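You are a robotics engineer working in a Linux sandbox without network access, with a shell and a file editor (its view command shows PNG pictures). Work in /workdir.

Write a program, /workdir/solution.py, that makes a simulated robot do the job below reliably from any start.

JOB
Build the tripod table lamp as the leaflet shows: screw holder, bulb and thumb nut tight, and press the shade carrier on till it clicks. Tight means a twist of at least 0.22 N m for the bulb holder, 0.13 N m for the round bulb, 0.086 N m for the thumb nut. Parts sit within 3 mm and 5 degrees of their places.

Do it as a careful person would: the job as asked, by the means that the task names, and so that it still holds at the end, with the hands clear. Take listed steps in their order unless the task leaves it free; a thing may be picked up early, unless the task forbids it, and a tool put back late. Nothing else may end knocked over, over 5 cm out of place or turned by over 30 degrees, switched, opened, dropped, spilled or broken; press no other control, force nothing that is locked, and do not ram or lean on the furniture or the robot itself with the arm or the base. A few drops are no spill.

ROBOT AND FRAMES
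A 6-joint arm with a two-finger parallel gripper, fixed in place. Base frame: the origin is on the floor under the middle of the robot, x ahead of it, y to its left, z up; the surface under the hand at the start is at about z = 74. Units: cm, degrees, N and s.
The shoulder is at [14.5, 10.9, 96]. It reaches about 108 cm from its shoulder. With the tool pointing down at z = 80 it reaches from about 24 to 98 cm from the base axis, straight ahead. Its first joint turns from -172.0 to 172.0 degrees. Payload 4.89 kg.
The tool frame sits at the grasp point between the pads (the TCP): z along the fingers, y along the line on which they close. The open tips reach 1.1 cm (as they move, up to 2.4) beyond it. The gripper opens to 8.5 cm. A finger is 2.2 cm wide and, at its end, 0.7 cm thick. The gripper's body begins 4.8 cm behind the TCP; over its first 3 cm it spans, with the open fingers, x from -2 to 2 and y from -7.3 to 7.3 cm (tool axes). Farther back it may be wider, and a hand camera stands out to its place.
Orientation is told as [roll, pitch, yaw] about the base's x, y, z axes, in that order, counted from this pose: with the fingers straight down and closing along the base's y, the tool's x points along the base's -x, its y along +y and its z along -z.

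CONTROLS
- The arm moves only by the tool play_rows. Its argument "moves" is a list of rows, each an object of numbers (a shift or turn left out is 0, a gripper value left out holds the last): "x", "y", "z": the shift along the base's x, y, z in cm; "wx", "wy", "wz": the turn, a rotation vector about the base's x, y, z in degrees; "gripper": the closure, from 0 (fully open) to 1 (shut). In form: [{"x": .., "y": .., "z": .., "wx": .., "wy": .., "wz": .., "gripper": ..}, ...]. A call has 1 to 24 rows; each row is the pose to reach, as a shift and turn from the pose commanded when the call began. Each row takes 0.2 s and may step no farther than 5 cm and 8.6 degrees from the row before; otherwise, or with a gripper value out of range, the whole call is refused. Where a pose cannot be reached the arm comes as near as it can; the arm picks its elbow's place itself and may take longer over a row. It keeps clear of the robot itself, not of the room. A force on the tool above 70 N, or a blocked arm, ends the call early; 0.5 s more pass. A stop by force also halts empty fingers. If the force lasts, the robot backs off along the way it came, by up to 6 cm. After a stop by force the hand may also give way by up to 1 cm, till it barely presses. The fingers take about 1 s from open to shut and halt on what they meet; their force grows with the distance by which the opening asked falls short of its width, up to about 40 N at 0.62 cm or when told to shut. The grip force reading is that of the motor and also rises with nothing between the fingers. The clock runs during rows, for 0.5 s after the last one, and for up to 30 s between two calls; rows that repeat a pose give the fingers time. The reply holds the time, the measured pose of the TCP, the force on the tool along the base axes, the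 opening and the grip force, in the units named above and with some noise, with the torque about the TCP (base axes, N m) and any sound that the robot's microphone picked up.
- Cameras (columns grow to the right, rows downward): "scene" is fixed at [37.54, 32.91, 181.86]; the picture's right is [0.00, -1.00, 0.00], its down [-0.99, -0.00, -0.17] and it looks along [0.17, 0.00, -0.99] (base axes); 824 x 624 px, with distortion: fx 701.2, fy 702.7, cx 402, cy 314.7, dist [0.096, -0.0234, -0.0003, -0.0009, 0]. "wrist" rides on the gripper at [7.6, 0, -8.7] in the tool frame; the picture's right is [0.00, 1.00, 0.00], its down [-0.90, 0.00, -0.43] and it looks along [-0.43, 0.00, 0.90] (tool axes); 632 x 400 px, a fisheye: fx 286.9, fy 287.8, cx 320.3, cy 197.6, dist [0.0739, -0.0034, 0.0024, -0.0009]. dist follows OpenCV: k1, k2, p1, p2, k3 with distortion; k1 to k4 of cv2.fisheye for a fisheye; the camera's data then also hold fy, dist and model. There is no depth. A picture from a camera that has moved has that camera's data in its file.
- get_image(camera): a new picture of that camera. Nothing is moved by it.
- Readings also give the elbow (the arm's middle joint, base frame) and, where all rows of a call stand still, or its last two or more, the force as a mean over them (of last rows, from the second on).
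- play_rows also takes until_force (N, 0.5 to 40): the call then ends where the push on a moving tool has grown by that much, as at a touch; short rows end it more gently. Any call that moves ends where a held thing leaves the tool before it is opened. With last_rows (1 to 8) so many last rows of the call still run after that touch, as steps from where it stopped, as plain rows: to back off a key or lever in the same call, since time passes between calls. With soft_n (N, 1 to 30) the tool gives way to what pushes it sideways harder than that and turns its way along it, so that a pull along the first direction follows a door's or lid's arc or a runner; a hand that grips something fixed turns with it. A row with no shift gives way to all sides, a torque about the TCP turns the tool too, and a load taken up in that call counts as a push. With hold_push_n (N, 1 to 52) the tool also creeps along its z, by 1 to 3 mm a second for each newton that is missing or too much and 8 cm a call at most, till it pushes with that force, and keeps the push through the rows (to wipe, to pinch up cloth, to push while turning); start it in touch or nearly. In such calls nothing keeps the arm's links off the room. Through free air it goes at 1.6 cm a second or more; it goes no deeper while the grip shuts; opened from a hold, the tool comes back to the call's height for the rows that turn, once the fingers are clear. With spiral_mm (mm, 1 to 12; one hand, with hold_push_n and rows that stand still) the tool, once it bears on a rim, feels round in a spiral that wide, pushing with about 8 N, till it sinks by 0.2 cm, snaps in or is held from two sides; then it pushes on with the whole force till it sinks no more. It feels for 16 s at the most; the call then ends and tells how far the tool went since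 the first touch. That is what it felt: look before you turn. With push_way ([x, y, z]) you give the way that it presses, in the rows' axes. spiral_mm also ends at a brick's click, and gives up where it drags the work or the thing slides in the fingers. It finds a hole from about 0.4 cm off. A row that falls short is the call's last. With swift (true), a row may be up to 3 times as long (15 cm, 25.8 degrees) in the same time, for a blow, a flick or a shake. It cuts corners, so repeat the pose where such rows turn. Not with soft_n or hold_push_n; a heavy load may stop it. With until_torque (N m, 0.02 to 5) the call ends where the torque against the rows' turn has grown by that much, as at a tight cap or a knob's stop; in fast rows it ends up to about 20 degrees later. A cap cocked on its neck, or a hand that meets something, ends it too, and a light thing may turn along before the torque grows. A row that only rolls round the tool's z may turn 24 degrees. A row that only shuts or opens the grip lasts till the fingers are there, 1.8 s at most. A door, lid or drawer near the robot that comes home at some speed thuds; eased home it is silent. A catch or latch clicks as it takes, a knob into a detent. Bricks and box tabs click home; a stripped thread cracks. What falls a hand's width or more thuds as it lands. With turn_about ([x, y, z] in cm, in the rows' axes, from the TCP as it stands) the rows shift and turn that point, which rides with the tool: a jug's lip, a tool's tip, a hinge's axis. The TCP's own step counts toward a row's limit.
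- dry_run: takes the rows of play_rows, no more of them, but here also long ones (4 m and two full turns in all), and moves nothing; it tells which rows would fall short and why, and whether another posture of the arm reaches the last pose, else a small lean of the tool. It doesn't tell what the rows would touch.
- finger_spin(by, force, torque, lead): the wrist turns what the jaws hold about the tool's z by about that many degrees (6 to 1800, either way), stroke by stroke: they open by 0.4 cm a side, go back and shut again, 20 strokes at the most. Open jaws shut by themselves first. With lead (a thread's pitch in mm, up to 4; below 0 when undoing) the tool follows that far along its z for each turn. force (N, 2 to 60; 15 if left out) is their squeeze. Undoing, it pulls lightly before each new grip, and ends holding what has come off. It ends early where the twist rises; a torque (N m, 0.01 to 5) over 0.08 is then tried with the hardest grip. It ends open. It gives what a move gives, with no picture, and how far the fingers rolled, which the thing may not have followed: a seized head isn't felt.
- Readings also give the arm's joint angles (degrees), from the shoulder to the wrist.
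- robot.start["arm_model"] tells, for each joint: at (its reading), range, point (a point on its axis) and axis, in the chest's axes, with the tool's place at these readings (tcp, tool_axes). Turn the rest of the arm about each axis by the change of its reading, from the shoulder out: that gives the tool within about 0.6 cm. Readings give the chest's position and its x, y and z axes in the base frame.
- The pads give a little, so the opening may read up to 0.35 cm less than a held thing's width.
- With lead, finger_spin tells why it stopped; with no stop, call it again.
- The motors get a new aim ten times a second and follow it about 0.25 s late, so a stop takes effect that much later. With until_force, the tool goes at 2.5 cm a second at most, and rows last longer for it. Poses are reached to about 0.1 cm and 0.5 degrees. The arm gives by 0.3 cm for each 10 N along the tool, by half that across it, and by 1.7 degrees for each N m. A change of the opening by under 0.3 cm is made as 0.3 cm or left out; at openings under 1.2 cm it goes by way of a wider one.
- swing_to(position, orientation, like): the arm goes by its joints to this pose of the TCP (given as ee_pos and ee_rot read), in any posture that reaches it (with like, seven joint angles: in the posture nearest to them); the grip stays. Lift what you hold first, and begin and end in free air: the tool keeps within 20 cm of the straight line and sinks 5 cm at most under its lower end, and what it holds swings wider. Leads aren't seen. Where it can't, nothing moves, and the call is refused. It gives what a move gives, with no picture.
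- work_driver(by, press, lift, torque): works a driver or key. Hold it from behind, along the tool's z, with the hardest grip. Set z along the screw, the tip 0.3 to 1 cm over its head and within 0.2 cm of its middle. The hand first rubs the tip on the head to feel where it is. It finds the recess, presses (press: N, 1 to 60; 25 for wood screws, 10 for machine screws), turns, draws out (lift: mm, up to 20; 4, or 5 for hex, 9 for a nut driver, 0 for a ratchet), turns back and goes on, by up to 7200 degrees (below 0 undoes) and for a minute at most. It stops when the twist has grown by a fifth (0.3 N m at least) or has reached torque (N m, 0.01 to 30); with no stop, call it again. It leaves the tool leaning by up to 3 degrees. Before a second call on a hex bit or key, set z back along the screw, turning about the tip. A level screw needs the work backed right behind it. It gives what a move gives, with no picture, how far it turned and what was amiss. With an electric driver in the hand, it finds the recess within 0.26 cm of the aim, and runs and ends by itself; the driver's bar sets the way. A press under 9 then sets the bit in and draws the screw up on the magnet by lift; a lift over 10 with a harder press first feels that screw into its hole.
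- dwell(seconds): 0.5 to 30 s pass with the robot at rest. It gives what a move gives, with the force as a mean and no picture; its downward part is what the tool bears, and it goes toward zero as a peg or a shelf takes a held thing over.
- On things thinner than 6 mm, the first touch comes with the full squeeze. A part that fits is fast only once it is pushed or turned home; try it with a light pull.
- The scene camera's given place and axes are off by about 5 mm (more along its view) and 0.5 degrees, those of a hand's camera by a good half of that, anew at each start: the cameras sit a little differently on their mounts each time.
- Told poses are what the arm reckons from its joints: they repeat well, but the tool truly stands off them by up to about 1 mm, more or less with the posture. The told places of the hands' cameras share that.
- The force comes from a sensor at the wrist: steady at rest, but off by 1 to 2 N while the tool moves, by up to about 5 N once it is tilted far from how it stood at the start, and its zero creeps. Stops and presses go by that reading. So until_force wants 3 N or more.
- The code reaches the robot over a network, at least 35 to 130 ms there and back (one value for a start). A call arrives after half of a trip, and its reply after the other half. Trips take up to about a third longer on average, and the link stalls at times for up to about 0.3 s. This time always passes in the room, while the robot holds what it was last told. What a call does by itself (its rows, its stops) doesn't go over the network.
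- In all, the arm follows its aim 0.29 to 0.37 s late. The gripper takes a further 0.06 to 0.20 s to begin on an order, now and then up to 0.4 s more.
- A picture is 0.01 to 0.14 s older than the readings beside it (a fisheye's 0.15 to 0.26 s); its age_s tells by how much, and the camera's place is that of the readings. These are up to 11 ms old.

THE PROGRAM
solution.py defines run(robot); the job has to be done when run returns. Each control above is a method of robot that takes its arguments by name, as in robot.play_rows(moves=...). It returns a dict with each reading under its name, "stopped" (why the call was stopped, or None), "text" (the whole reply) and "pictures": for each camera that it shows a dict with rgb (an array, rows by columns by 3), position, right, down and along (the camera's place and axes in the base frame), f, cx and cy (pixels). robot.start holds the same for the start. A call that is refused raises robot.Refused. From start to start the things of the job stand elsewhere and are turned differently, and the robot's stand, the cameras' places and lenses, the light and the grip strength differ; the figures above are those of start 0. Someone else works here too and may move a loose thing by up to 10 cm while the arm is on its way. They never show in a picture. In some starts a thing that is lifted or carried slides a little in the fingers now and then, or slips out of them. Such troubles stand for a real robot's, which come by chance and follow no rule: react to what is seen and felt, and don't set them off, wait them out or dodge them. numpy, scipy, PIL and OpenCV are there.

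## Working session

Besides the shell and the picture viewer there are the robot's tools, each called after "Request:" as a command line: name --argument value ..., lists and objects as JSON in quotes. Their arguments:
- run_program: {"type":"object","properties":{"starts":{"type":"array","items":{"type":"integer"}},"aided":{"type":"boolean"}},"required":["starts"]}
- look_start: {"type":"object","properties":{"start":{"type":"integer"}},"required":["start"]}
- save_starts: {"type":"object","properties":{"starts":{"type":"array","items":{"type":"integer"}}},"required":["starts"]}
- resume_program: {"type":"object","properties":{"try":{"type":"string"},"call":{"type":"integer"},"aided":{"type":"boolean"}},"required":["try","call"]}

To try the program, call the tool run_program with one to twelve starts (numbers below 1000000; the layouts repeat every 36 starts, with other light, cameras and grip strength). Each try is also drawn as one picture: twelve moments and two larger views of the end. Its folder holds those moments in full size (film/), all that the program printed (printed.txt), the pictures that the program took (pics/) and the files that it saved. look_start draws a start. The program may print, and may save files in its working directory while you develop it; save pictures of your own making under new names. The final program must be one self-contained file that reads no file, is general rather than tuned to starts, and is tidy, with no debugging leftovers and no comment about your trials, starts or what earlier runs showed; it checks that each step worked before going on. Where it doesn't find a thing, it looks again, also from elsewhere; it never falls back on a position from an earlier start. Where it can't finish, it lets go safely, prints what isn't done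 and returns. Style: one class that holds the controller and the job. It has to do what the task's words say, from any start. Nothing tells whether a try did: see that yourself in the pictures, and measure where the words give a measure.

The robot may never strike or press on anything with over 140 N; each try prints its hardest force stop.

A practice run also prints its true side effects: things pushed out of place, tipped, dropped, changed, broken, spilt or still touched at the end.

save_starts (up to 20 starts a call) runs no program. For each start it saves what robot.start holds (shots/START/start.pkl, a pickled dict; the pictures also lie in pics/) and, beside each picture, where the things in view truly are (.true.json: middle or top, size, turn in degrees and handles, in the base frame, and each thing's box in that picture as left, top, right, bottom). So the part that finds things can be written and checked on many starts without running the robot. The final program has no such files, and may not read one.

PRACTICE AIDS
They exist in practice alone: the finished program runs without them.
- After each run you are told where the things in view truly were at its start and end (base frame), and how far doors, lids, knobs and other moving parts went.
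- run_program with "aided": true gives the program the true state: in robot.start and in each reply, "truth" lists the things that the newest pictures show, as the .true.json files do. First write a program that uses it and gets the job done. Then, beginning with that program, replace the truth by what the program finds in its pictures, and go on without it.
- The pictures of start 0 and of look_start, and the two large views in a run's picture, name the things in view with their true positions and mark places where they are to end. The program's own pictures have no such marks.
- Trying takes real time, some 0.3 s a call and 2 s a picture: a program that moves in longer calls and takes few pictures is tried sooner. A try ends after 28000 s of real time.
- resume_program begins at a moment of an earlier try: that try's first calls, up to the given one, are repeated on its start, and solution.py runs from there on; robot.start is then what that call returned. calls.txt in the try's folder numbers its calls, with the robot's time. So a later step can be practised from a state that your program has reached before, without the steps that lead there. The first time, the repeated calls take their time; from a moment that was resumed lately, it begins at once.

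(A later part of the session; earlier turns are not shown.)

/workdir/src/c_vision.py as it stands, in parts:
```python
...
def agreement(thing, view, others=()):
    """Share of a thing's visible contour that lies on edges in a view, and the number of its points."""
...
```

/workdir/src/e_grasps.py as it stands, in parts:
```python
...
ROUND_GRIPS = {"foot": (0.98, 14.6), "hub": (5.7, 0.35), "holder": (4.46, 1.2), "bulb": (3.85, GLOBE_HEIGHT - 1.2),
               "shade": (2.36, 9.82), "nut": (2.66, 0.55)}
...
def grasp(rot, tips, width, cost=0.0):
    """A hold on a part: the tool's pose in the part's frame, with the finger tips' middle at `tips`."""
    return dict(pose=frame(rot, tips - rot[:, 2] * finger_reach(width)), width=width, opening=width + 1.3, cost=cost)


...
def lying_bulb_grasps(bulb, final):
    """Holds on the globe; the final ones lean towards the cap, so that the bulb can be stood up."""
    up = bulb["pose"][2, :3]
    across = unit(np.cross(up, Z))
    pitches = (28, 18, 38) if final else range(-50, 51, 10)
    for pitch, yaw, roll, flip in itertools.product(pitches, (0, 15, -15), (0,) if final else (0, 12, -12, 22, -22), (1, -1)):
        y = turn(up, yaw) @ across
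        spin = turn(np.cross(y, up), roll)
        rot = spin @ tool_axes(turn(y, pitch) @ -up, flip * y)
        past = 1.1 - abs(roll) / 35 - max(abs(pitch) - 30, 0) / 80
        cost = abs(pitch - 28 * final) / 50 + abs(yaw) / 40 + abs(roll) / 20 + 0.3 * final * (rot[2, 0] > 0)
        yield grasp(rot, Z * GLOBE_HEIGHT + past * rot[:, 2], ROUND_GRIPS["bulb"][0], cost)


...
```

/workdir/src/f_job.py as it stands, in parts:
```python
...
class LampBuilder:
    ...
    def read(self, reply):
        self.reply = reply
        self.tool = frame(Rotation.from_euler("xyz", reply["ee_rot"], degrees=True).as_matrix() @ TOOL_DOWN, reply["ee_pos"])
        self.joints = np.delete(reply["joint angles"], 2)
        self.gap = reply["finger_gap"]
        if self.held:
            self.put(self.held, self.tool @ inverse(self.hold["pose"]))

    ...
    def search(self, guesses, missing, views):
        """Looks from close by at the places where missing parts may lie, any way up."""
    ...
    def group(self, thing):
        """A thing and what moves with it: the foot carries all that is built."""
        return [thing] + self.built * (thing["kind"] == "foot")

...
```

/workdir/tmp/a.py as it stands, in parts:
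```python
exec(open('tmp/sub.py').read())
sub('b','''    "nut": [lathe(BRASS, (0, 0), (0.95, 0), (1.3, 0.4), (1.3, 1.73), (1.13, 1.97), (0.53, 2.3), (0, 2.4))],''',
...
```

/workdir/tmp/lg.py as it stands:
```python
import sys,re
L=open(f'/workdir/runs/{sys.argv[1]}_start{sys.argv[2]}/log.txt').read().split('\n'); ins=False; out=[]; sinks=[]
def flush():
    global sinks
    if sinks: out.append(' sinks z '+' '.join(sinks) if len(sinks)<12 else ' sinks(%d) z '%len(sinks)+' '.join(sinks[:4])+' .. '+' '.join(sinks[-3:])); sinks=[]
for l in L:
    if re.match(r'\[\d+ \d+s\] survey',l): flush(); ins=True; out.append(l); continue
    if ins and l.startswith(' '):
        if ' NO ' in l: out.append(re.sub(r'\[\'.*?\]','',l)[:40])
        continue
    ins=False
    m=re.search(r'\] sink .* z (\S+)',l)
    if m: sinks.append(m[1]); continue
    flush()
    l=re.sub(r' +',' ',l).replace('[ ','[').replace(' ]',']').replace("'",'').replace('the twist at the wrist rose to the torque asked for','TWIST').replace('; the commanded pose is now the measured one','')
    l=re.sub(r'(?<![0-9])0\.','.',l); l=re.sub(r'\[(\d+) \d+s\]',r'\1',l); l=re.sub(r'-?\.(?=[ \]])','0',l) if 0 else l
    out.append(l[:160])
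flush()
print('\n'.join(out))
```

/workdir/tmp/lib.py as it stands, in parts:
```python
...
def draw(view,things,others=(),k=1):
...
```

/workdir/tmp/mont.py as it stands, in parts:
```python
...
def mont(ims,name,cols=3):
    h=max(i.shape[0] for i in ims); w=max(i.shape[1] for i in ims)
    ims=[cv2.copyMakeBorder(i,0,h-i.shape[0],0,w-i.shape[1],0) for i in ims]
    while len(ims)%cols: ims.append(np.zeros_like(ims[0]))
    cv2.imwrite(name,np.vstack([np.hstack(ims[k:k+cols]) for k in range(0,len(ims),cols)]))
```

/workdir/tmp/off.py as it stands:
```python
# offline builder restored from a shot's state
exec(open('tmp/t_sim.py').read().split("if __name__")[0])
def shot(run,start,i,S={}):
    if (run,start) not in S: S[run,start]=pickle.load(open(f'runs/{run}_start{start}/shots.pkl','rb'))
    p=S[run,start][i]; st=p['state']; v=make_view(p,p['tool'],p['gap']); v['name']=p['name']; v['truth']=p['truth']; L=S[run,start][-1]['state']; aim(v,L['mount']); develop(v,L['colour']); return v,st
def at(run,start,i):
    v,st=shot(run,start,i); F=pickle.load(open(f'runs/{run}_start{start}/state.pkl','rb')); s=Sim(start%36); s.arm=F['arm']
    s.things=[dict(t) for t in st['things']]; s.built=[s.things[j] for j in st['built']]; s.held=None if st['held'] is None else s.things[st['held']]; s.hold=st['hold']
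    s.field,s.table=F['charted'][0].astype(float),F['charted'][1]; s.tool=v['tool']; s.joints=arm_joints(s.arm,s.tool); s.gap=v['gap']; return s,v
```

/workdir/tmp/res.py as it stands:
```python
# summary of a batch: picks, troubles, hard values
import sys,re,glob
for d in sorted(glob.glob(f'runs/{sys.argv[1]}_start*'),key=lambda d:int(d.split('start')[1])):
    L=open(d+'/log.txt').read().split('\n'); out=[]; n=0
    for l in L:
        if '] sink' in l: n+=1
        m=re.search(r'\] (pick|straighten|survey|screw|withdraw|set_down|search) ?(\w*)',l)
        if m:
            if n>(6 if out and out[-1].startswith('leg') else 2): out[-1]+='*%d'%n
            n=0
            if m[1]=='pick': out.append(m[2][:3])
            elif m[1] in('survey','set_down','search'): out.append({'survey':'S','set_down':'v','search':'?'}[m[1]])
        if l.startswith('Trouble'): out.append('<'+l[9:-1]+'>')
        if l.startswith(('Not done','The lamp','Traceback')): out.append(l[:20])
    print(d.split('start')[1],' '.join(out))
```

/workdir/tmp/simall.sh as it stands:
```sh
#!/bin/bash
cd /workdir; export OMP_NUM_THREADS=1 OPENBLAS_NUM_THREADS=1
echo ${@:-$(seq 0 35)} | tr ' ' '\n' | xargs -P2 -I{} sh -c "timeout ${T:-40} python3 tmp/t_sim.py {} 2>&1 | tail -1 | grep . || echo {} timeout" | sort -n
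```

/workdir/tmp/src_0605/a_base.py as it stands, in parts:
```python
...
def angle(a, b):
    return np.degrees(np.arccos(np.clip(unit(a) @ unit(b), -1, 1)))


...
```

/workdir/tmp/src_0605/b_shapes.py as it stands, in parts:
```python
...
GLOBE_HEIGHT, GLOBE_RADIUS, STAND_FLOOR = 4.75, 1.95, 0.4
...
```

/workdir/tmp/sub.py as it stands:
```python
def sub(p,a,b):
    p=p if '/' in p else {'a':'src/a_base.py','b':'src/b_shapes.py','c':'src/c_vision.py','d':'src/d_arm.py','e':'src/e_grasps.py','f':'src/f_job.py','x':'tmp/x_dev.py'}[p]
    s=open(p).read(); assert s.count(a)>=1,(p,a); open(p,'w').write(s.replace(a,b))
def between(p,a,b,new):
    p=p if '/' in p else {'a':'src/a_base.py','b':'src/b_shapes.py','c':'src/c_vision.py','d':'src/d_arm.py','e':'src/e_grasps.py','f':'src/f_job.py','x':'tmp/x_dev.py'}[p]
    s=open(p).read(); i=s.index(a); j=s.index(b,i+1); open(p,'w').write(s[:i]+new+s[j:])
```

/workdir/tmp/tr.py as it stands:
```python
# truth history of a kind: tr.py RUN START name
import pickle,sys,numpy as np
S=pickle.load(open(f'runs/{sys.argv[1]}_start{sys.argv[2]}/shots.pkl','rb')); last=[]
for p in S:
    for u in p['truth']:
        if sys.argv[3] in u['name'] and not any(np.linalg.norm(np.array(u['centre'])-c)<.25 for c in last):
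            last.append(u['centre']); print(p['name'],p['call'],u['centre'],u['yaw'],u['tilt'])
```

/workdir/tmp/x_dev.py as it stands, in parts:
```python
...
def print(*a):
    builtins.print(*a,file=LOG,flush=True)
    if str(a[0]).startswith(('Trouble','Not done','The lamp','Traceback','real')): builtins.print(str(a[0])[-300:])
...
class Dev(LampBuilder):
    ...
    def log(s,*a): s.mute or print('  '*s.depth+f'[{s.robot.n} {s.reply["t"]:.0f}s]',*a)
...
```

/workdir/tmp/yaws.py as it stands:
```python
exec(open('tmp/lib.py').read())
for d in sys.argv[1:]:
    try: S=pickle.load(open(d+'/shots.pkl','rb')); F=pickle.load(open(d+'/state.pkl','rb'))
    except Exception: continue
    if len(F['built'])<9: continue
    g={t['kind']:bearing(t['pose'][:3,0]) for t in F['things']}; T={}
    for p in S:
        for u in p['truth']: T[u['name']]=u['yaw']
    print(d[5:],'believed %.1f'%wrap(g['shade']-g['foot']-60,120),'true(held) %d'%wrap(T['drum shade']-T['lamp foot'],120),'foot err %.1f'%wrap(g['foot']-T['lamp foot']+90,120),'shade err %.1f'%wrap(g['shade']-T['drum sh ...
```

```bash
cd /workdir; python3 tmp/res.py 078 | cut -c1-200; python3 tmp/yaws.py runs/078_*; grep -l "hardest press\|leant" runs/078*/log.txt; for s in 139 141 142; do echo == $s; python3 tmp/lg.py 078 $s | grep -B6 "Trouble" | grep -v "^--" | cut -c1-190; done
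```

```text
137 S leg foo leg foo leg bul*3 foo hub hol bul car sha nut The lamp is built.
138 S leg foo leg leg v foo leg bul*3 nut v hub hol bul car sha nut The lamp is built.
139 S leg leg foo leg bul <the stand isn't where it was> S v bul*3 foo hub <the hub couldn't be reached, as the fingers met something> S ? hub hol bul car sha nut The lamp is built.
140 S leg foo leg foo leg bul v bul*3 hub hol <the holder slipped out of the fingers> S ? hol bul car sha nut The lamp is built.
141 S leg foo leg foo leg bul*3 car <the carrier doesn't lie as it seemed> S car v foo hub hol bul car sha nut*5 The lamp is built.
142 S leg foo <the foot slipped out of the fingers> S foo leg foo leg <the leg slipped out of the fingers> S ? foo leg foo hub <the hub isn't between the fingers> S ? hub hol <the holder slipped out o
143 S leg leg foo leg bul v bul foo hub hol bul car sha nut The lamp is built.
144 S leg <the leg slipped out of the fingers> S ? leg leg leg bul*3 nut v foo hub hol bul car <the carrier slipped out of the fingers> S ? car sha nut The lamp is built.
078_start137 believed 0.6 true(held) 0 foot err -0.2 shade err 0.5 carrier 0
078_start138 believed 0.3 true(held) 2 foot err 1.4 shade err -0.4 carrier 2
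078_start139 believed 0.8 true(held) 1 foot err 0.0 shade err -0.2 carrier 0
078_start140 believed 0.6 true(held) 1 foot err 0.8 shade err 0.5 carrier 1
078_start141 believed 0.7 true(held) 1 foot err 0.1 shade err -0.2 carrier 1
078_start142 believed 0.5 true(held) 1 foot err 0.4 shade err -0.1 carrier 1
078_start143 believed 0.8 true(held) 1 foot err 0.7 shade err 0.5 carrier 2
078_start144 believed 0.3 true(held) 1 foot err 0.4 shade err -0.4 carrier 1
== 139
214 choose_site
 214 insert bulb
 214 pick bulb [30. 51. 75.] cost .50 q [52. 39. 141. 218. 91. 2.]
 219 refit bulb [33] OK .86 moved [.08 -.05 .01 .19 -.17 -.31] err [-.07 -.25 .04] tilt 73.3/73
 226 held gap 3.68 F [-.3, .9, -.8]
 230 refit stand [34] NO .00 moved [. . . . . .] err [.01 -.15 .] tilt .0/0
Trouble: the stand isnt where it was.
 375 refit foot [59] OK .69 moved [.01 .03 .03 . . -.] err [.03 -.05 .06] tilt .0/0 yaw .6
 sinks z 87.07
 385 insert hub
 385 pick hub [42. 53. 74.] cost .00 q [44. 38. 100. 138. 90. 4.]
 389 refit hub [60] OK .84 moved [.14 .13 . . . .] err [.06 -.05 .] tilt .0/0
 391 stop, left [. -.05 -.66 .23 .19 -.1] F [-.6, -.6, 1.1] T [.06, -.12, .01] z 76.99
Trouble: the hub couldnt be reached, as the fingers met something.
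== 141
 262 tip rise -.10 37 .80 -> .86 (82) moved [.07 -.07 .01] err [.29 -.13 .1] tilt .2/3
 sinks z 74.59 74.55
 274 refit bulb [38] OK .81 moved [.04 .01 .08 .36 -.89 .] err [.31 -.1 .03] tilt 1.0/0
 274 relay carrier
 274 pick carrier [41. 86. 77.] cost .42 q [56. 77. 25. 109. 67. -72.]
 279 refit carrier [39] OK .80 moved [.33 .13 .19 -5.7 6.21 -.11] err [.23 -.07 .03] tilt 101.7/101
Trouble: the carrier doesnt lie as it seemed.
== 142
110 fit_leg
 110 carry_foot 1.8
 110 pick foot [31. 68. 74.] cost .00 q [59. 36. 77. 113. 90. 2.]
 113 refit foot [24] OK .85 moved [.07 .01 .01 . . .13] err [-.02 -.15 .01] tilt .0/0 yaw -.2
 [119] play_rows {stopped: stopped in row 3: the held thing left the tool} gap .0
 119 short, left [-.15 -.05 -.08 .05 .08 .] q [58.8 34.9 75.6 110.7 90. 1.9] F [.0, .3, .0] T [-.04, .01, .02] stopped in row 3: the held thing left the tool
Trouble: the foot slipped out of the fingers.
 251 insert leg
 251 pick leg [60. 52. 75.] cost .30 q [37. 63. 46. 82. 103. -23.]
 255 refit leg [47] OK .93 moved [-.04 .02 . -. -. -.15] err [.05 .03 .03] tilt 90.0/90
 262 held gap 1.2 F [.8, .3, -.6]
 [263] play_rows {stopped: stopped in row 9: the held thing left the tool} gap .0
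 263 short, left [-13.71 11.99 2.25 54.74 5.62 42.59] q [40.7 54.6 52.9 86.3 78.6 -63.1] F [-1.0, .4, 1.3] T [-.07, -.24, .08] stopped in row 9: the held thing 
Trouble: the leg slipped out of the fingers.
 435 straighten leg
 439 refit foot [77] OK .62 moved [-.01 -.01 -.06 . . .] err [.03 -.06 -.02] tilt .0/0 yaw .9
 sinks z 86.90
 449 insert hub
 449 pick hub [36. 35. 74.] cost .00 q [33. 22. 130. 152. 90. -7.]
 453 refit hub [78] OK .91 moved [. .09 . . . .] err [.09 .04 .] tilt .0/0
Trouble: the hub isnt between the fingers.
 589 insert holder
 589 pick holder [32. 46. 74.] cost .00 q [46. 27. 119. 146. 90. 6.]
 593 refit holder [102] OK .80 moved [-.03 .07 . . . .] err [.02 -.08 -.02] tilt .0/0
 598 held gap 4.45 F [.9, .5, -.9]
 [599] play_rows {stopped: stopped in row 6: the held thing left the tool} gap .91
 599 short, left [-1.74 10.83 .2 .2 .09 15.] q [50.2 21.2 92.5 113.6 90.2 6.1] F [1.2, -.5, .4] T [.07, .18, .01] stopped in row 6: the held thing left the tool
Trouble: the holder slipped out of the fingers.
```

```bash
cd /workdir && python3 tmp/tr.py 078 139 hub | head -4; python3 tmp/tr.py 078 142 hub | head -4; python3 tmp/tr.py 078 141 carrier | head -3; cat > tmp/t_a.py <<'E'
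exec(open('tmp/off.py').read())
s,v=at('078',139,34); print(s.joints, angle(s.tool[:3,2],-Z), s.tool[:3,0], [ (t['kind'],agreement(t,v,s.things)) for t in s.things if t['kind'] in('stand','bulb')])
s2,v2=at('078',141,39)
mont([draw(v,s.things,s.things,k=1),draw(v2,s2.things,s2.things,k=1)],'tmp/m.png',2)
E
python3 tmp/t_a.py
```

```text
0 3 [41.9, 53.0, 75.0] -112.0 0
61 397 [47.8, 48.7, 75.0] -111.0 0
83 506 [26.0, 53.9, 93.1] -107.0 0
84 519 [26.0, 54.1, 88.0] -107.0 0
0 3 [35.8, 35.4, 75.0] -39.0 0
79 465 [39.1, 39.5, 75.0] -41.0 0
100 575 [34.1, 65.9, 93.0] -2.0 0
101 589 [34.1, 66.0, 88.0] -2.0 0
0 3 [37.5, 90.7, 75.8] -140.0 101
55 341 [45.8, 66.1, 79.6] -140.0 100
56 349 [45.8, 66.1, 75.8] -141.0 101
[ 28.5  47.5  66.   79.5 100.3 -14.5] 35.30110923990566 [-0.6 -0.6  0.6] [('stand', (0.0, 0)), ('bulb', (0.7212473461911103, 51))]
```

View /workdir/tmp/m.png

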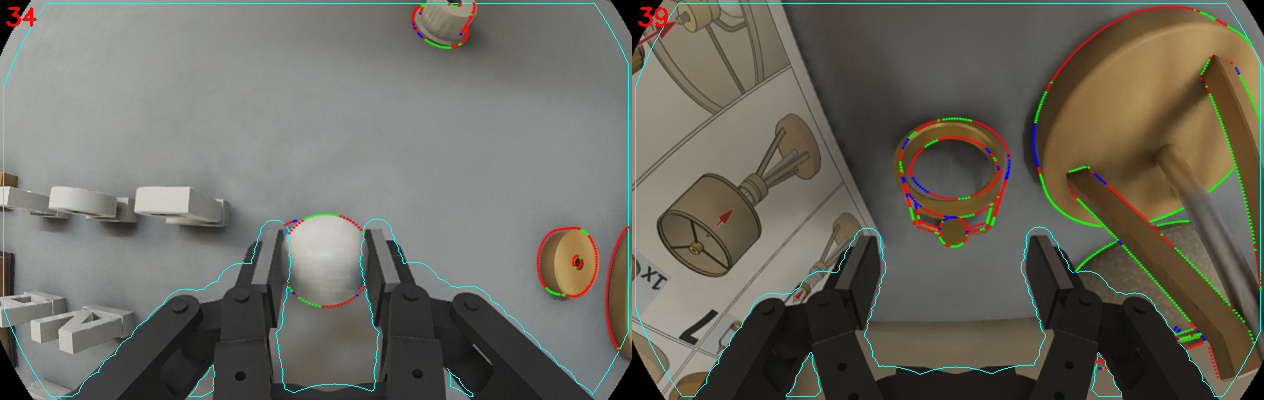

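```bash
cd /workdir && grep -h "refit stand" -B3 runs/0[5-7]*/log.txt | grep -A3 "pick bulb" | grep -v "^--" | head -0; python3 - <<'E'
import glob,re,collections
C=collections.Counter()
for f in sorted(glob.glob('/workdir/runs/0[5-7]*/log.txt')):
    L=open(f).read().split('\n')
    for i,l in enumerate(L):
        if 'pick bulb' in l and 'insert bulb' in L[i-1]:
            st=[x for x in L[i+1:i+6] if 'refit stand' in x]
            if st:
                c=float(re.search(r'cost (\S+)',l).group(1)); m=re.search(r'(OK|NO) (\S+)',st[0])
                n=0
                for x in L[i+1:]:
                    if 'sink' in x: n+=1
                    if 'refit bulb' in x and n or 'Trouble' in x: break
                C[c]+=1
                if c>=.3: print(f[14:26],c,m.group(0),n-1)
print(sorted(C.items()))
E
```

```text
053_start31/ 0.3 OK 0.70 2
053_start32/ 0.38 OK 0.88 1
056_start47/ 0.3 OK 0.72 1
057_start78/ 0.3 OK 0.71 2
059_start82/ 0.3 OK 0.76 1
059_start84/ 0.3 OK 0.74 2
063_start89/ 0.5 OK 0.71 2
063_start90/ 0.5 OK 0.87 1
063_start96/ 0.3 OK 0.71 1
064_start103 0.3 OK 0.79 1
064_start104 0.38 OK 0.89 1
066_start114 0.3 OK 0.81 1
066_start119 0.3 OK 0.77 1
071_start122 0.3 OK 0.78 1
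071_start125 0.5 OK 0.77 1
071_start126 0.88 OK 0.81 1
072_start129 0.57 OK 0.91 2
078_start139 0.5 NO 0.00 -1
078_start139 0.3 OK 0.78 2
078_start140 0.38 OK 0.91 2
[(0.0, 64), (0.2, 7), (0.3, 11), (0.38, 3), (0.5, 4), (0.57, 1), (0.88, 1)]
```

```bash
cd /workdir && python3 - <<'E'
exec(open('tmp/sub.py').read())
sub('e','''        yield grasp(rot, Z * GLOBE_HEIGHT + past * rot[:, 2], ROUND_GRIPS["bulb"][0], cost)
''','''        hides_stand = final and pitch > 30 and rot[2, 0] > 0
        if not hides_stand:
            yield grasp(rot, Z * GLOBE_HEIGHT + past * rot[:, 2], ROUND_GRIPS["bulb"][0], cost)
''')
E
T=120 timeout 570 tmp/simall.sh | cut -c1-130
```

```text
0 OK 12s 1231 rows foot 2/-60; relay nut 5 t0; foot 9/0
1 OK 11s 1335 rows foot 0/-120; relay nut 16 t0; foot 28/0
2 OK 8s 1113 rows foot 0/-60; foot 0/-100
3 OK 20s 1248 rows foot 0/-100; foot 22/0; (13s)
4 OK 7s 1091 rows foot 0/-80
5 OK 12s 1256 rows foot 0/-120; foot 6/0
6 OK 17s 1196 rows foot 2/0; foot 9/0
7 OK 13s 1359 rows foot 0/-120; relay carrier 8 t101; foot 28/0^
8 OK 10s 1146 rows foot 0/-40; foot 0/-120
9 OK 12s 1288 rows foot 0/20; foot 0/-60; foot 28/0
10 OK 16s 1267 rows foot 0/-20; foot 0/100; foot 2/0
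11 OK 14s 1383 rows foot 0/-60; foot 0/-20; foot 0/-120; relay bulb 13 t72; foot 8/0
12 OK 12s 1343 rows foot 2/-40; foot 0/-120; foot 2/0
13 OK 17s 1144 rows foot 9/0
14 OK 13s 1245 rows foot 4/20; foot 0/-120; foot 10/0
15 OK 13s 1276 rows foot 0/-20; foot 0/-20; relay holder 9 t0; foot 7/0
16 OK 11s 1176 rows foot 0/-40; foot 0/-120; foot 4/0
17 OK 19s 1195 rows foot 0/-60; foot 6/0; (13s)
18 OK 8s 1210 rows foot 2/20; foot 0/-60
19 OK 9s 1171 rows foot 0/-20; foot 0/-60
20 OK 14s 1187 rows foot 0/-40; foot 28/0^
21 OK 10s 1063 rows foot 0/-140
22 OK 14s 1347 rows relay leg 14 t90; foot 0/-100; relay holder 20 t0; relay nut 22 t0; foot 29/0
23 OK 17s 1344 rows foot 0/-120; relay bulb 18 t74; foot 16/0
24 OK 16s 1342 rows foot 0/40; foot 2/-120; relay bulb 26 t72; foot 23/0
25 OK 19s 1342 rows foot 0/60; foot 3/20; relay shade 29 t0; relay nut 15 t0; foot 12/0
26 OK 17s 1208 rows foot 0/20; foot 0/-60; relay holder 8 t0; foot 23/0
27 OK 12s 1215 rows foot 0/20; foot 0/-60; foot 26/0^
28 OK 7s 1153 rows foot 0/-40
29 OK 12s 1227 rows foot 0/-20; foot 0/-120; foot 5/0
30 OK 9s 1351 rows foot 0/-20; relay leg 0 t90; foot 0/60; relay nut 9 t0
31 OK 11s 1238 rows foot 0/-100; foot 14/0
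32 OK 8s 1224 rows foot 0/20; foot 1/-60; relay bulb 0 t74
33 OK 14s 1430 rows foot 0/-40; foot 0/-120; relay carrier 26 t101; foot 41/0^
34 OK 9s 1090 rows foot 0/60; foot 4/-120
35 OK 9s 1078 rows foot 0/40; foot 4/0
```

```bash
cd /workdir && ls && cat mk.sh && wc -l src/*.py && ./mk.sh && awk 'length>130 {print FILENAME": "FNR": "length}' solution.py
```

```text
__pycache__
build.py
mk.sh
pics
runs
shots
solution.py
src
start0
tmp
#!/bin/bash
# ./mk.sh [dev [extra files]] : builds solution.py
cd /workdir; S="src/a_base.py src/b_shapes.py src/c_vision.py src/d_arm.py src/e_grasps.py src/f_job.py"
if [ "$1" = dev ]; then shift; cat $S tmp/x_dev.py "$@" > solution.py; else cat $S > solution.py; fi
python3 -m py_compile solution.py && wc -l solution.py
   102 src/a_base.py
   268 src/b_shapes.py
   465 src/c_vision.py
   161 src/d_arm.py
   205 src/e_grasps.py
  1051 src/f_job.py
  2252 total
2252 solution.py
solution.py: 622: 131
solution.py: 709: 134
solution.py: 740: 134
solution.py: 1199: 133
solution.py: 1434: 133
solution.py: 1925: 131
```

```bash
cd /workdir && cat src/a_base.py src/b_shapes.py
```

```text
import functools
import itertools
from types import SimpleNamespace

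import cv2
import numpy as np
from scipy import ndimage
from scipy.sparse import csgraph
from scipy.spatial import KDTree
from scipy.spatial.distance import cdist
from scipy.spatial.transform import Rotation

X, Y, Z = np.eye(3)
TOOL_DOWN = np.diag([-1.0, 1.0, -1.0])


def remembered(function):
    """Keeps a function's results for arguments that are numbers or arrays."""
    results = {}

    def wrapper(*arguments):
        key = tuple((np.round(argument, 3) + 0.0).tobytes() for argument in arguments)
        if key not in results:
            results[key] = function(*arguments)
        return results[key]
    return wrapper


# ---------------------------------------------------------------- geometry

def unit(v):
    v = np.asarray(v, float)
    return v / np.maximum(np.linalg.norm(v, axis=-1, keepdims=True), 1e-12)


def turn(axis, degrees):
    """Rotation matrix about an axis."""
    return cv2.Rodrigues(unit(axis) * np.radians(degrees))[0]


def frame(rot=np.eye(3), pos=(0, 0, 0)):
    """4 x 4 pose from a rotation matrix and a position."""
    pose = np.eye(4)
    pose[:3, :3], pose[:3, 3] = rot, pos
    return pose


def inverse(pose):
    return np.linalg.inv(pose)


def apply(pose, points):
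    return np.asarray(points, float) @ pose[:3, :3].T + pose[:3, 3]


def shifted(pose, by):
    return frame(pose[:3, :3], pose[:3, 3] + by)


def twist(six):
    """Pose from a shift in cm and a rotation vector in degrees."""
    return frame(cv2.Rodrigues(np.radians(np.asarray(six[3:], float)))[0], six[:3])


def difference(start, end):
    """Shift and rotation vector, along the base axes, that lead from one pose to another."""
    rot = Rotation.from_matrix(end[:3, :3] @ start[:3, :3].T)
    return np.r_[end[:3, 3] - start[:3, 3], rot.as_rotvec(degrees=True)]


def alike(a, b, distance, degrees):
    way = difference(a, b)
    return np.linalg.norm(way[:3]) < distance and np.linalg.norm(way[3:]) < degrees


def moved(pose, six):
    return frame(twist(six)[:3, :3] @ pose[:3, :3], pose[:3, 3] + six[:3])


def heading(degrees):
    return np.array([np.cos(np.radians(degrees)), np.sin(np.radians(degrees)), 0.0])


def bearing(v):
    return np.degrees(np.arctan2(v[1], v[0]))


def angle(a, b):
    return np.degrees(np.arccos(np.clip(unit(a) @ unit(b), -1, 1)))


def wrap(degrees, period=360.0):
    return (degrees + period / 2) % period - period / 2


def spaced(a, b, step):
    """Evenly spaced points on a segment, its ends left out."""
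    a, b = np.asarray(a, float), np.asarray(b, float)
    n = max(1, int(round(np.linalg.norm(b - a) / step)))
    return a + np.outer((np.arange(n) + 0.5) / n, b - a)


# ---------------------------------------------------------------- the parts
# A shape is a list of pieces (kind, surface, data). Round parts stand on their origin, z up.
# A surface weighs the two picture channels, lightness and warmth, in which its outline shows.

WOOD, BRASS, WHITE, BLUE = (0.2, 0.8), (0.3, 0.8), (1.3, 0.4), (0.4, 0.8)
WOOD_ON_WOOD, CLOTH, HOLE, STEEL = (1.0, 0.8), (1.0, 1.6), (1.0, 0.0), None

SOCKET_RADIUS, SOCKET_FLOOR, FOOT_TOP, ROD_TOP = 5.4, 1.0, 2.4, 16.2
LEG_HALF, LEG_OFFSET, LEG_KINK, LEG_WIDTH, LEG_THICK = 6.6, 1.98, 4.91, 0.65, 0.7
GLOBE_HEIGHT, GLOBE_RADIUS, STAND_FLOOR = 4.75, 1.95, 0.4
SADDLE_TOP, STUD_TOP, BOSS_BOTTOM, BOSS_TOP = 9.71, 11.95, 9.14, 10.58


def lathe(surface, *outline):
    """A round piece; its outline (radius, height) runs anticlockwise."""
    return "lathe", surface, np.array(outline, float)


def tube(surface, inner, outer, low, high):
    return lathe(surface, (inner, low), (outer, low), (outer, high), (inner, high))


def disc(surface, radius, height, low_bevel, high_bevel):
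    return lathe(surface, (0, 0), (radius - low_bevel, 0), (radius, low_bevel), (radius, height - high_bevel),
                 (radius - high_bevel, height), (0, height))


def wire(surface, a, b, radius):
    return "wire", surface, np.array([[*a, radius], [*b, radius]], float)


def round_hole(radius, height):
    return "mark", HOLE, np.array([heading(a) * radius + Z * height for a in range(0, 360, 20)])


def socket_hole(degrees):
    corners = [(SOCKET_RADIUS + 0.66 * i, 0.76 * j, FOOT_TOP) for i, j in ((1, 1), (-1, 1), (-1, -1), (1, -1))]
    return "mark", HOLE, np.array(corners) @ turn(Z, degrees).T


def leg_piece():
    half = np.array([(LEG_OFFSET - LEG_WIDTH, -LEG_KINK), (LEG_OFFSET - LEG_WIDTH, -LEG_HALF),
                     (LEG_OFFSET + LEG_WIDTH, -LEG_HALF), (LEG_OFFSET + LEG_WIDTH, -LEG_KINK)])
    return "prism", WOOD, np.vstack([half, -half])


def globe_outline():
    arc = np.radians(np.arange(-25, 90, 11.5))
    return [*zip(GLOBE_RADIUS * np.cos(arc), GLOBE_HEIGHT + GLOBE_RADIUS * np.sin(arc)),
            (0, GLOBE_HEIGHT + GLOBE_RADIUS)]


SHAPES = {
    "foot": [disc(WOOD, 7.51, FOOT_TOP, 0.13, 0.2), tube(STEEL, 0, 0.68, FOOT_TOP, 14.2), tube(STEEL, 0, 0.49, 14.2, ROD_TOP),
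             socket_hole(0), socket_hole(120), socket_hole(240)],
    "leg": [leg_piece()],
    "hub": [disc(WOOD, 2.85, 2.0, 0.1, 0.19), round_hole(0.51, 2.0)],
    "holder": [lathe(WHITE, (0, 0), (2.77, 0), (2.8, 0.4), (2.22, 0.4), (2.22, 2.88), (2.13, 2.88), (2.13, 3.58), (0, 3.58)),
               round_hole(0.75, 3.5), round_hole(0.45, 0)],
    "stand": [tube(BLUE, 0, 2.4, 0, 2.0), round_hole(0.8, 2.0)],
    "bulb": [lathe(WHITE, (0, 1.48), (1.05, 1.48), (1.21, 2.7), (1.51, 3.46), *globe_outline()), tube(STEEL, 0, 0.55, 0, 1.48)],
    "carrier": [tube(BRASS, 2.33, 2.68, 0, 1.17), tube(BRASS, 0, 1.07, 8.95, SADDLE_TOP),
                tube(BRASS, 0, 0.26, SADDLE_TOP, STUD_TOP),
                *(wire(BRASS, (2.64 * s, 0, 1.17), (2.64 * s, 0, 7.9), 0.19) for s in (1, -1)),
                *(wire(BRASS, (2.64 * s, 0, 7.9), (s, 0, 9.27), 0.19) for s in (1, -1))],
    "shade": [tube(BRASS, 0, 1.18, BOSS_BOTTOM, BOSS_TOP), round_hole(0.31, BOSS_TOP), tube(CLOTH, 8.54, 8.85, 0, 10.03),
              *(wire(BRASS, heading(a) * 1.3 + Z * 9.5, heading(a) * 8.3 + Z * 9.5, 0.17) for a in (0, 120, 240))],
    "nut": [lathe(BRASS, (0, 0), (0.9, 0), (0.92, 0.25), (1.3, 0.42), (1.3, 1.73), (1.13, 1.97), (0.53, 2.3), (0, 2.4)),
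            round_hole(0.29, 0)],
}

# How a part can rest on the table: its pose there, and the turn after which it looks the same.
UPRIGHT = frame()
RESTS = {
    "foot": [(UPRIGHT, 0)],
    "leg": [(frame(turn(X, 90 * s), Z * 0.73), 180) for s in (1, -1)],
    "hub": [(UPRIGHT, 0)],
    "holder": [(UPRIGHT, 0)],
    "stand": [(UPRIGHT, 0)],
    "bulb": [(frame(turn(Y, 73.5), Z * 0.53), 360)],
    "carrier": [*((frame(turn(Y, 101) @ turn(Z, 90 + roll), Z * 2.9), 360) for roll in (14, -14)),
                (frame(turn(Y, 90), Z * 2.75), 360), (UPRIGHT, 180)],
    "shade": [(UPRIGHT, 120)],
    "nut": [(UPRIGHT, 0)],
}

# How else it may lie after a fall: on its side, then on its head.
UPSETS = {
    "leg": [(frame(turn(Y, -71), Z * 0.89), 360)],
    "hub": [(frame(turn(Y, 90), Z * 2.85), 360), (frame(turn(Y, 180), Z * 2.0), 0)],
    "holder": [(frame(turn(Y, 102), Z * 2.82), 360), (frame(turn(Y, 180), Z * 3.58), 0)],
    "shade": [(frame(turn(Y, 90), Z * 8.85), 360), (frame(turn(Y, 180), Z * BOSS_TOP), 120)],
    "nut": [(frame(turn(Y, 90), Z * 1.3), 360), (frame(turn(Y, 141), Z * 2.23), 360), (frame(turn(Y, 180), Z * 2.4), 0)],
}


def polygon_distance(corners, points):
    """Signed distance of points in a plane from a polygon."""
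    edge = np.roll(corners, -1, 0) - corners
    u, v = points[:, :1] - corners[:, 0], points[:, 1:] - corners[:, 1]
    t = np.clip((u * edge[:, 0] + v * edge[:, 1]) / (edge ** 2).sum(1), 0, 1)
    nearest = np.sqrt(((u - t * edge[:, 0]) ** 2 + (v - t * edge[:, 1]) ** 2).min(1))
    crossed = ((v >= 0) != (v >= edge[:, 1])) & ((u * edge[:, 1] < v * edge[:, 0]) == (edge[:, 1] > 0))
    return np.where(crossed.sum(1) % 2, -nearest, nearest)


def shape_distance(shape, points):
    """Signed distance of points, given in the shape's own frame."""
    nearest = np.full(len(points), np.inf)
    for kind, _, data in shape:
        if kind == "lathe":
            d = polygon_distance(data, np.c_[np.hypot(points[:, 0], points[:, 1]), points[:, 2]])
        elif kind == "prism":
            a, b = polygon_distance(data, points[:, ::2]), abs(points[:, 1]) - LEG_THICK
            d = np.hypot(np.maximum(a, 0), np.maximum(b, 0)) + np.minimum(np.maximum(a, b), 0)
        elif kind == "wire":
            p, run = points - data[0, :3], data[1, :3] - data[0, :3]
            d = np.linalg.norm(p - np.outer(np.clip(p @ run / (run @ run), 0, 1), run), axis=1) - data[0, 3]
        else:
            continue
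        nearest = np.minimum(nearest, d)
    return nearest


@functools.lru_cache(maxsize=None)
def part_box(kind):
    """Middle and half size of the box round a part."""
    corners = []
    for piece, _, data in SHAPES[kind]:
        for side in (1, -1):
            if piece == "lathe":
                corners += [(side * r, side * r, z) for r, z in data]
            elif piece == "prism":
                corners += [(x, side * LEG_THICK, z) for x, z in data]
            elif piece == "wire":
                corners += [end[:3] + side * end[3] for end in data]
    low, high = np.min(corners, 0), np.max(corners, 0)
    return (high + low) / 2, (high - low) / 2 + 0.15


@functools.lru_cache(maxsize=None)
def part_spheres(kind):
    """Spheres that cover a part, in its own frame."""
    middle, half = part_box(kind)
    step = max(0.7, np.median(half) / 6)
    axes = [m + step * np.arange(-(h // step) - 1, h // step + 1.5) for m, h in zip(middle, half)]
    cells = np.stack(np.meshgrid(*axes), -1).reshape(-1, 3)
    outside = np.maximum(shape_distance(SHAPES[kind], cells), 0)
    return np.c_[cells, 0.65 * step - 0.7 * outside][outside < 0.45 * step]


def part(kind, pose):
    return dict(kind=kind, pose=pose)


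def lies(thing):
    return thing["pose"][2, 2] < 0.9


def upset(thing):
    """Whether a round part has to be turned over before it can be fitted."""
    return thing["kind"] in ("hub", "holder", "shade", "nut") and thing["pose"][2, 2] < 0.7


def next_rests(thing):
    """The rests of an upset part that are a quarter turn nearer to upright."""
    return UPSETS[thing["kind"]][:1] if thing["pose"][2, 2] < -0.7 else RESTS[thing["kind"]]


def twins(kind):
    """Turns after which a part rests as before."""
    axis, step = {"leg": (Y, 180), "carrier": (Z, 180)}.get(kind, (Z, 20))
    return [frame(turn(axis, degrees)) for degrees in range(0, 360, step)]


def resting(kind, rest, yaw, spot):
    """A part in one of its rests, turned by `yaw`, with its middle over a spot on the table."""
    return part(kind, frame(turn(Z, yaw), spot) @ shifted(rest, -centre(part(kind, rest)) * [1, 1, 0]))


def settled(thing, rests, level):
    """A part as it lies when tipped, the shortest way, into one of these rests."""
    kind, pose = thing["kind"], thing["pose"]
    rest = max((rest @ twin for rest, _ in rests for twin in twins(kind)), key=lambda rest: rest[2, :3] @ pose[2, :3])
    spin = pose[:3, :3] @ rest[:3, :3].T
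    return resting(kind, rest, bearing([spin[0, 0] + spin[1, 1], spin[1, 0] - spin[0, 1]]), [*centre(thing)[:2], level])


def centre(thing):
    return apply(thing["pose"], part_box(thing["kind"])[0])


def tip(thing):
    """The middle of an upright part's lower end."""
    end = np.sign(thing["pose"][2, 2]) * np.array([LEG_OFFSET, 0, -LEG_HALF])
    return apply(thing["pose"], end * (thing["kind"] == "leg"))


def placed_spheres(thing):
    spheres = part_spheres(thing["kind"])
    return np.c_[apply(thing["pose"], spheres[:, :3]), spheres[:, 3]]


def part_distance(thing, points, within):
    """Distance of points from a part; beyond `within` it is only a lower bound."""
    middle, half = part_box(thing["kind"])
    local = apply(inverse(thing["pose"]), points)
    d = np.linalg.norm(np.maximum(abs(local - middle) - half, 0), axis=1)
    near = d <= within
    if near.any():
        d[near] = shape_distance(SHAPES[thing["kind"]], local[near])
    return d


def lathe_contour(outline, eye, step):
    """Points and tangents of a round piece's silhouette."""
    radius, towards = max(np.hypot(*eye[:2]), 1e-6), np.arctan2(eye[1], eye[0])
    edges = unit(np.roll(outline, -1, 0) - outline)
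    normals = edges[:, ::-1] * [1, -1]
    for i, (corner, normal, before) in enumerate(zip(outline, normals, np.roll(normals, 1, 0))):
        if normal[0] > 0.05:
            r, z = spaced(corner, outline[(i + 1) % len(outline)], step).T
            cosine = (r - normal[1] * (eye[2] - z) / normal[0]) / radius
            r, z, cosine = (v[abs(cosine) < 0.97] for v in (r, z, cosine))
            for around in (towards + np.arccos(cosine), towards - np.arccos(cosine)):
                out = np.c_[np.cos(around), np.sin(around), 0 * around]
                points = out * r[:, None] + Z * z[:, None]
                yield points, np.cross(out * normal[0] + Z * normal[1], points - eye)
        if corner[0] > 0.2 and before[0] * normal[1] > before[1] * normal[0]:
            around = np.linspace(0, 2 * np.pi, max(12, int(6.3 * corner[0] / step)), endpoint=False)
            sight = np.c_[radius * np.cos(around - towards) - corner[0], np.full(len(around), eye[2] - corner[1])]
            around = around[(sight @ normal) * (sight @ before) < 0]
            yield (np.c_[corner[0] * np.cos(around), corner[0] * np.sin(around), np.full(len(around), corner[1])],
                   np.c_[-np.sin(around), np.cos(around), 0 * around])


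def piece_contour(kind, data, eye, step):
    """Points and tangents of the lines that a piece shows to an eye."""
    if kind == "lathe":
        yield from lathe_contour(data, eye, step)
    elif kind == "wire":
        run = data[1, :3] - data[0, :3]
        points = spaced(data[0, :3], data[1, :3], 1.5 * step)
        for side in (1, -1):
            yield points + side * data[0, 3] * unit(np.cross(run, points - eye)), points * 0 + run
    else:
        corners = data if kind == "mark" else np.insert(data, 1, 0, axis=1)
        for a, b in zip(corners, np.roll(corners, -1, 0)):
            trim = unit(b - a) * min(0.15, 0.2 * np.linalg.norm(b - a))
            points = spaced(a + trim, b - trim, step)
            if kind == "mark":
                yield points, points * 0 + b - a
                continue
            for side in (1, -1):
                if (side * eye[1] > LEG_THICK) != ((eye - a) @ np.cross(Y, b - a) > 0):
                    yield points + side * LEG_THICK * Y, points * 0 + b - a


def contour(thing, eye):
    """Points, tangents and channel weights of a part's outline, in its own frame."""
    step = max(0.15, np.linalg.norm(eye - centre(thing)) / 130)
    eye = apply(inverse(thing["pose"]), eye)
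    rows = np.vstack([np.c_[points, unit(tangents), np.tile(thing.get("surface", surface), (len(points), 1))]
                      for kind, surface, data in SHAPES[thing["kind"]] if surface
                      for points, tangents in piece_contour(kind, data, eye, step)])
    return rows[:, :3], rows[:, 3:6], rows[:, 6:]
```

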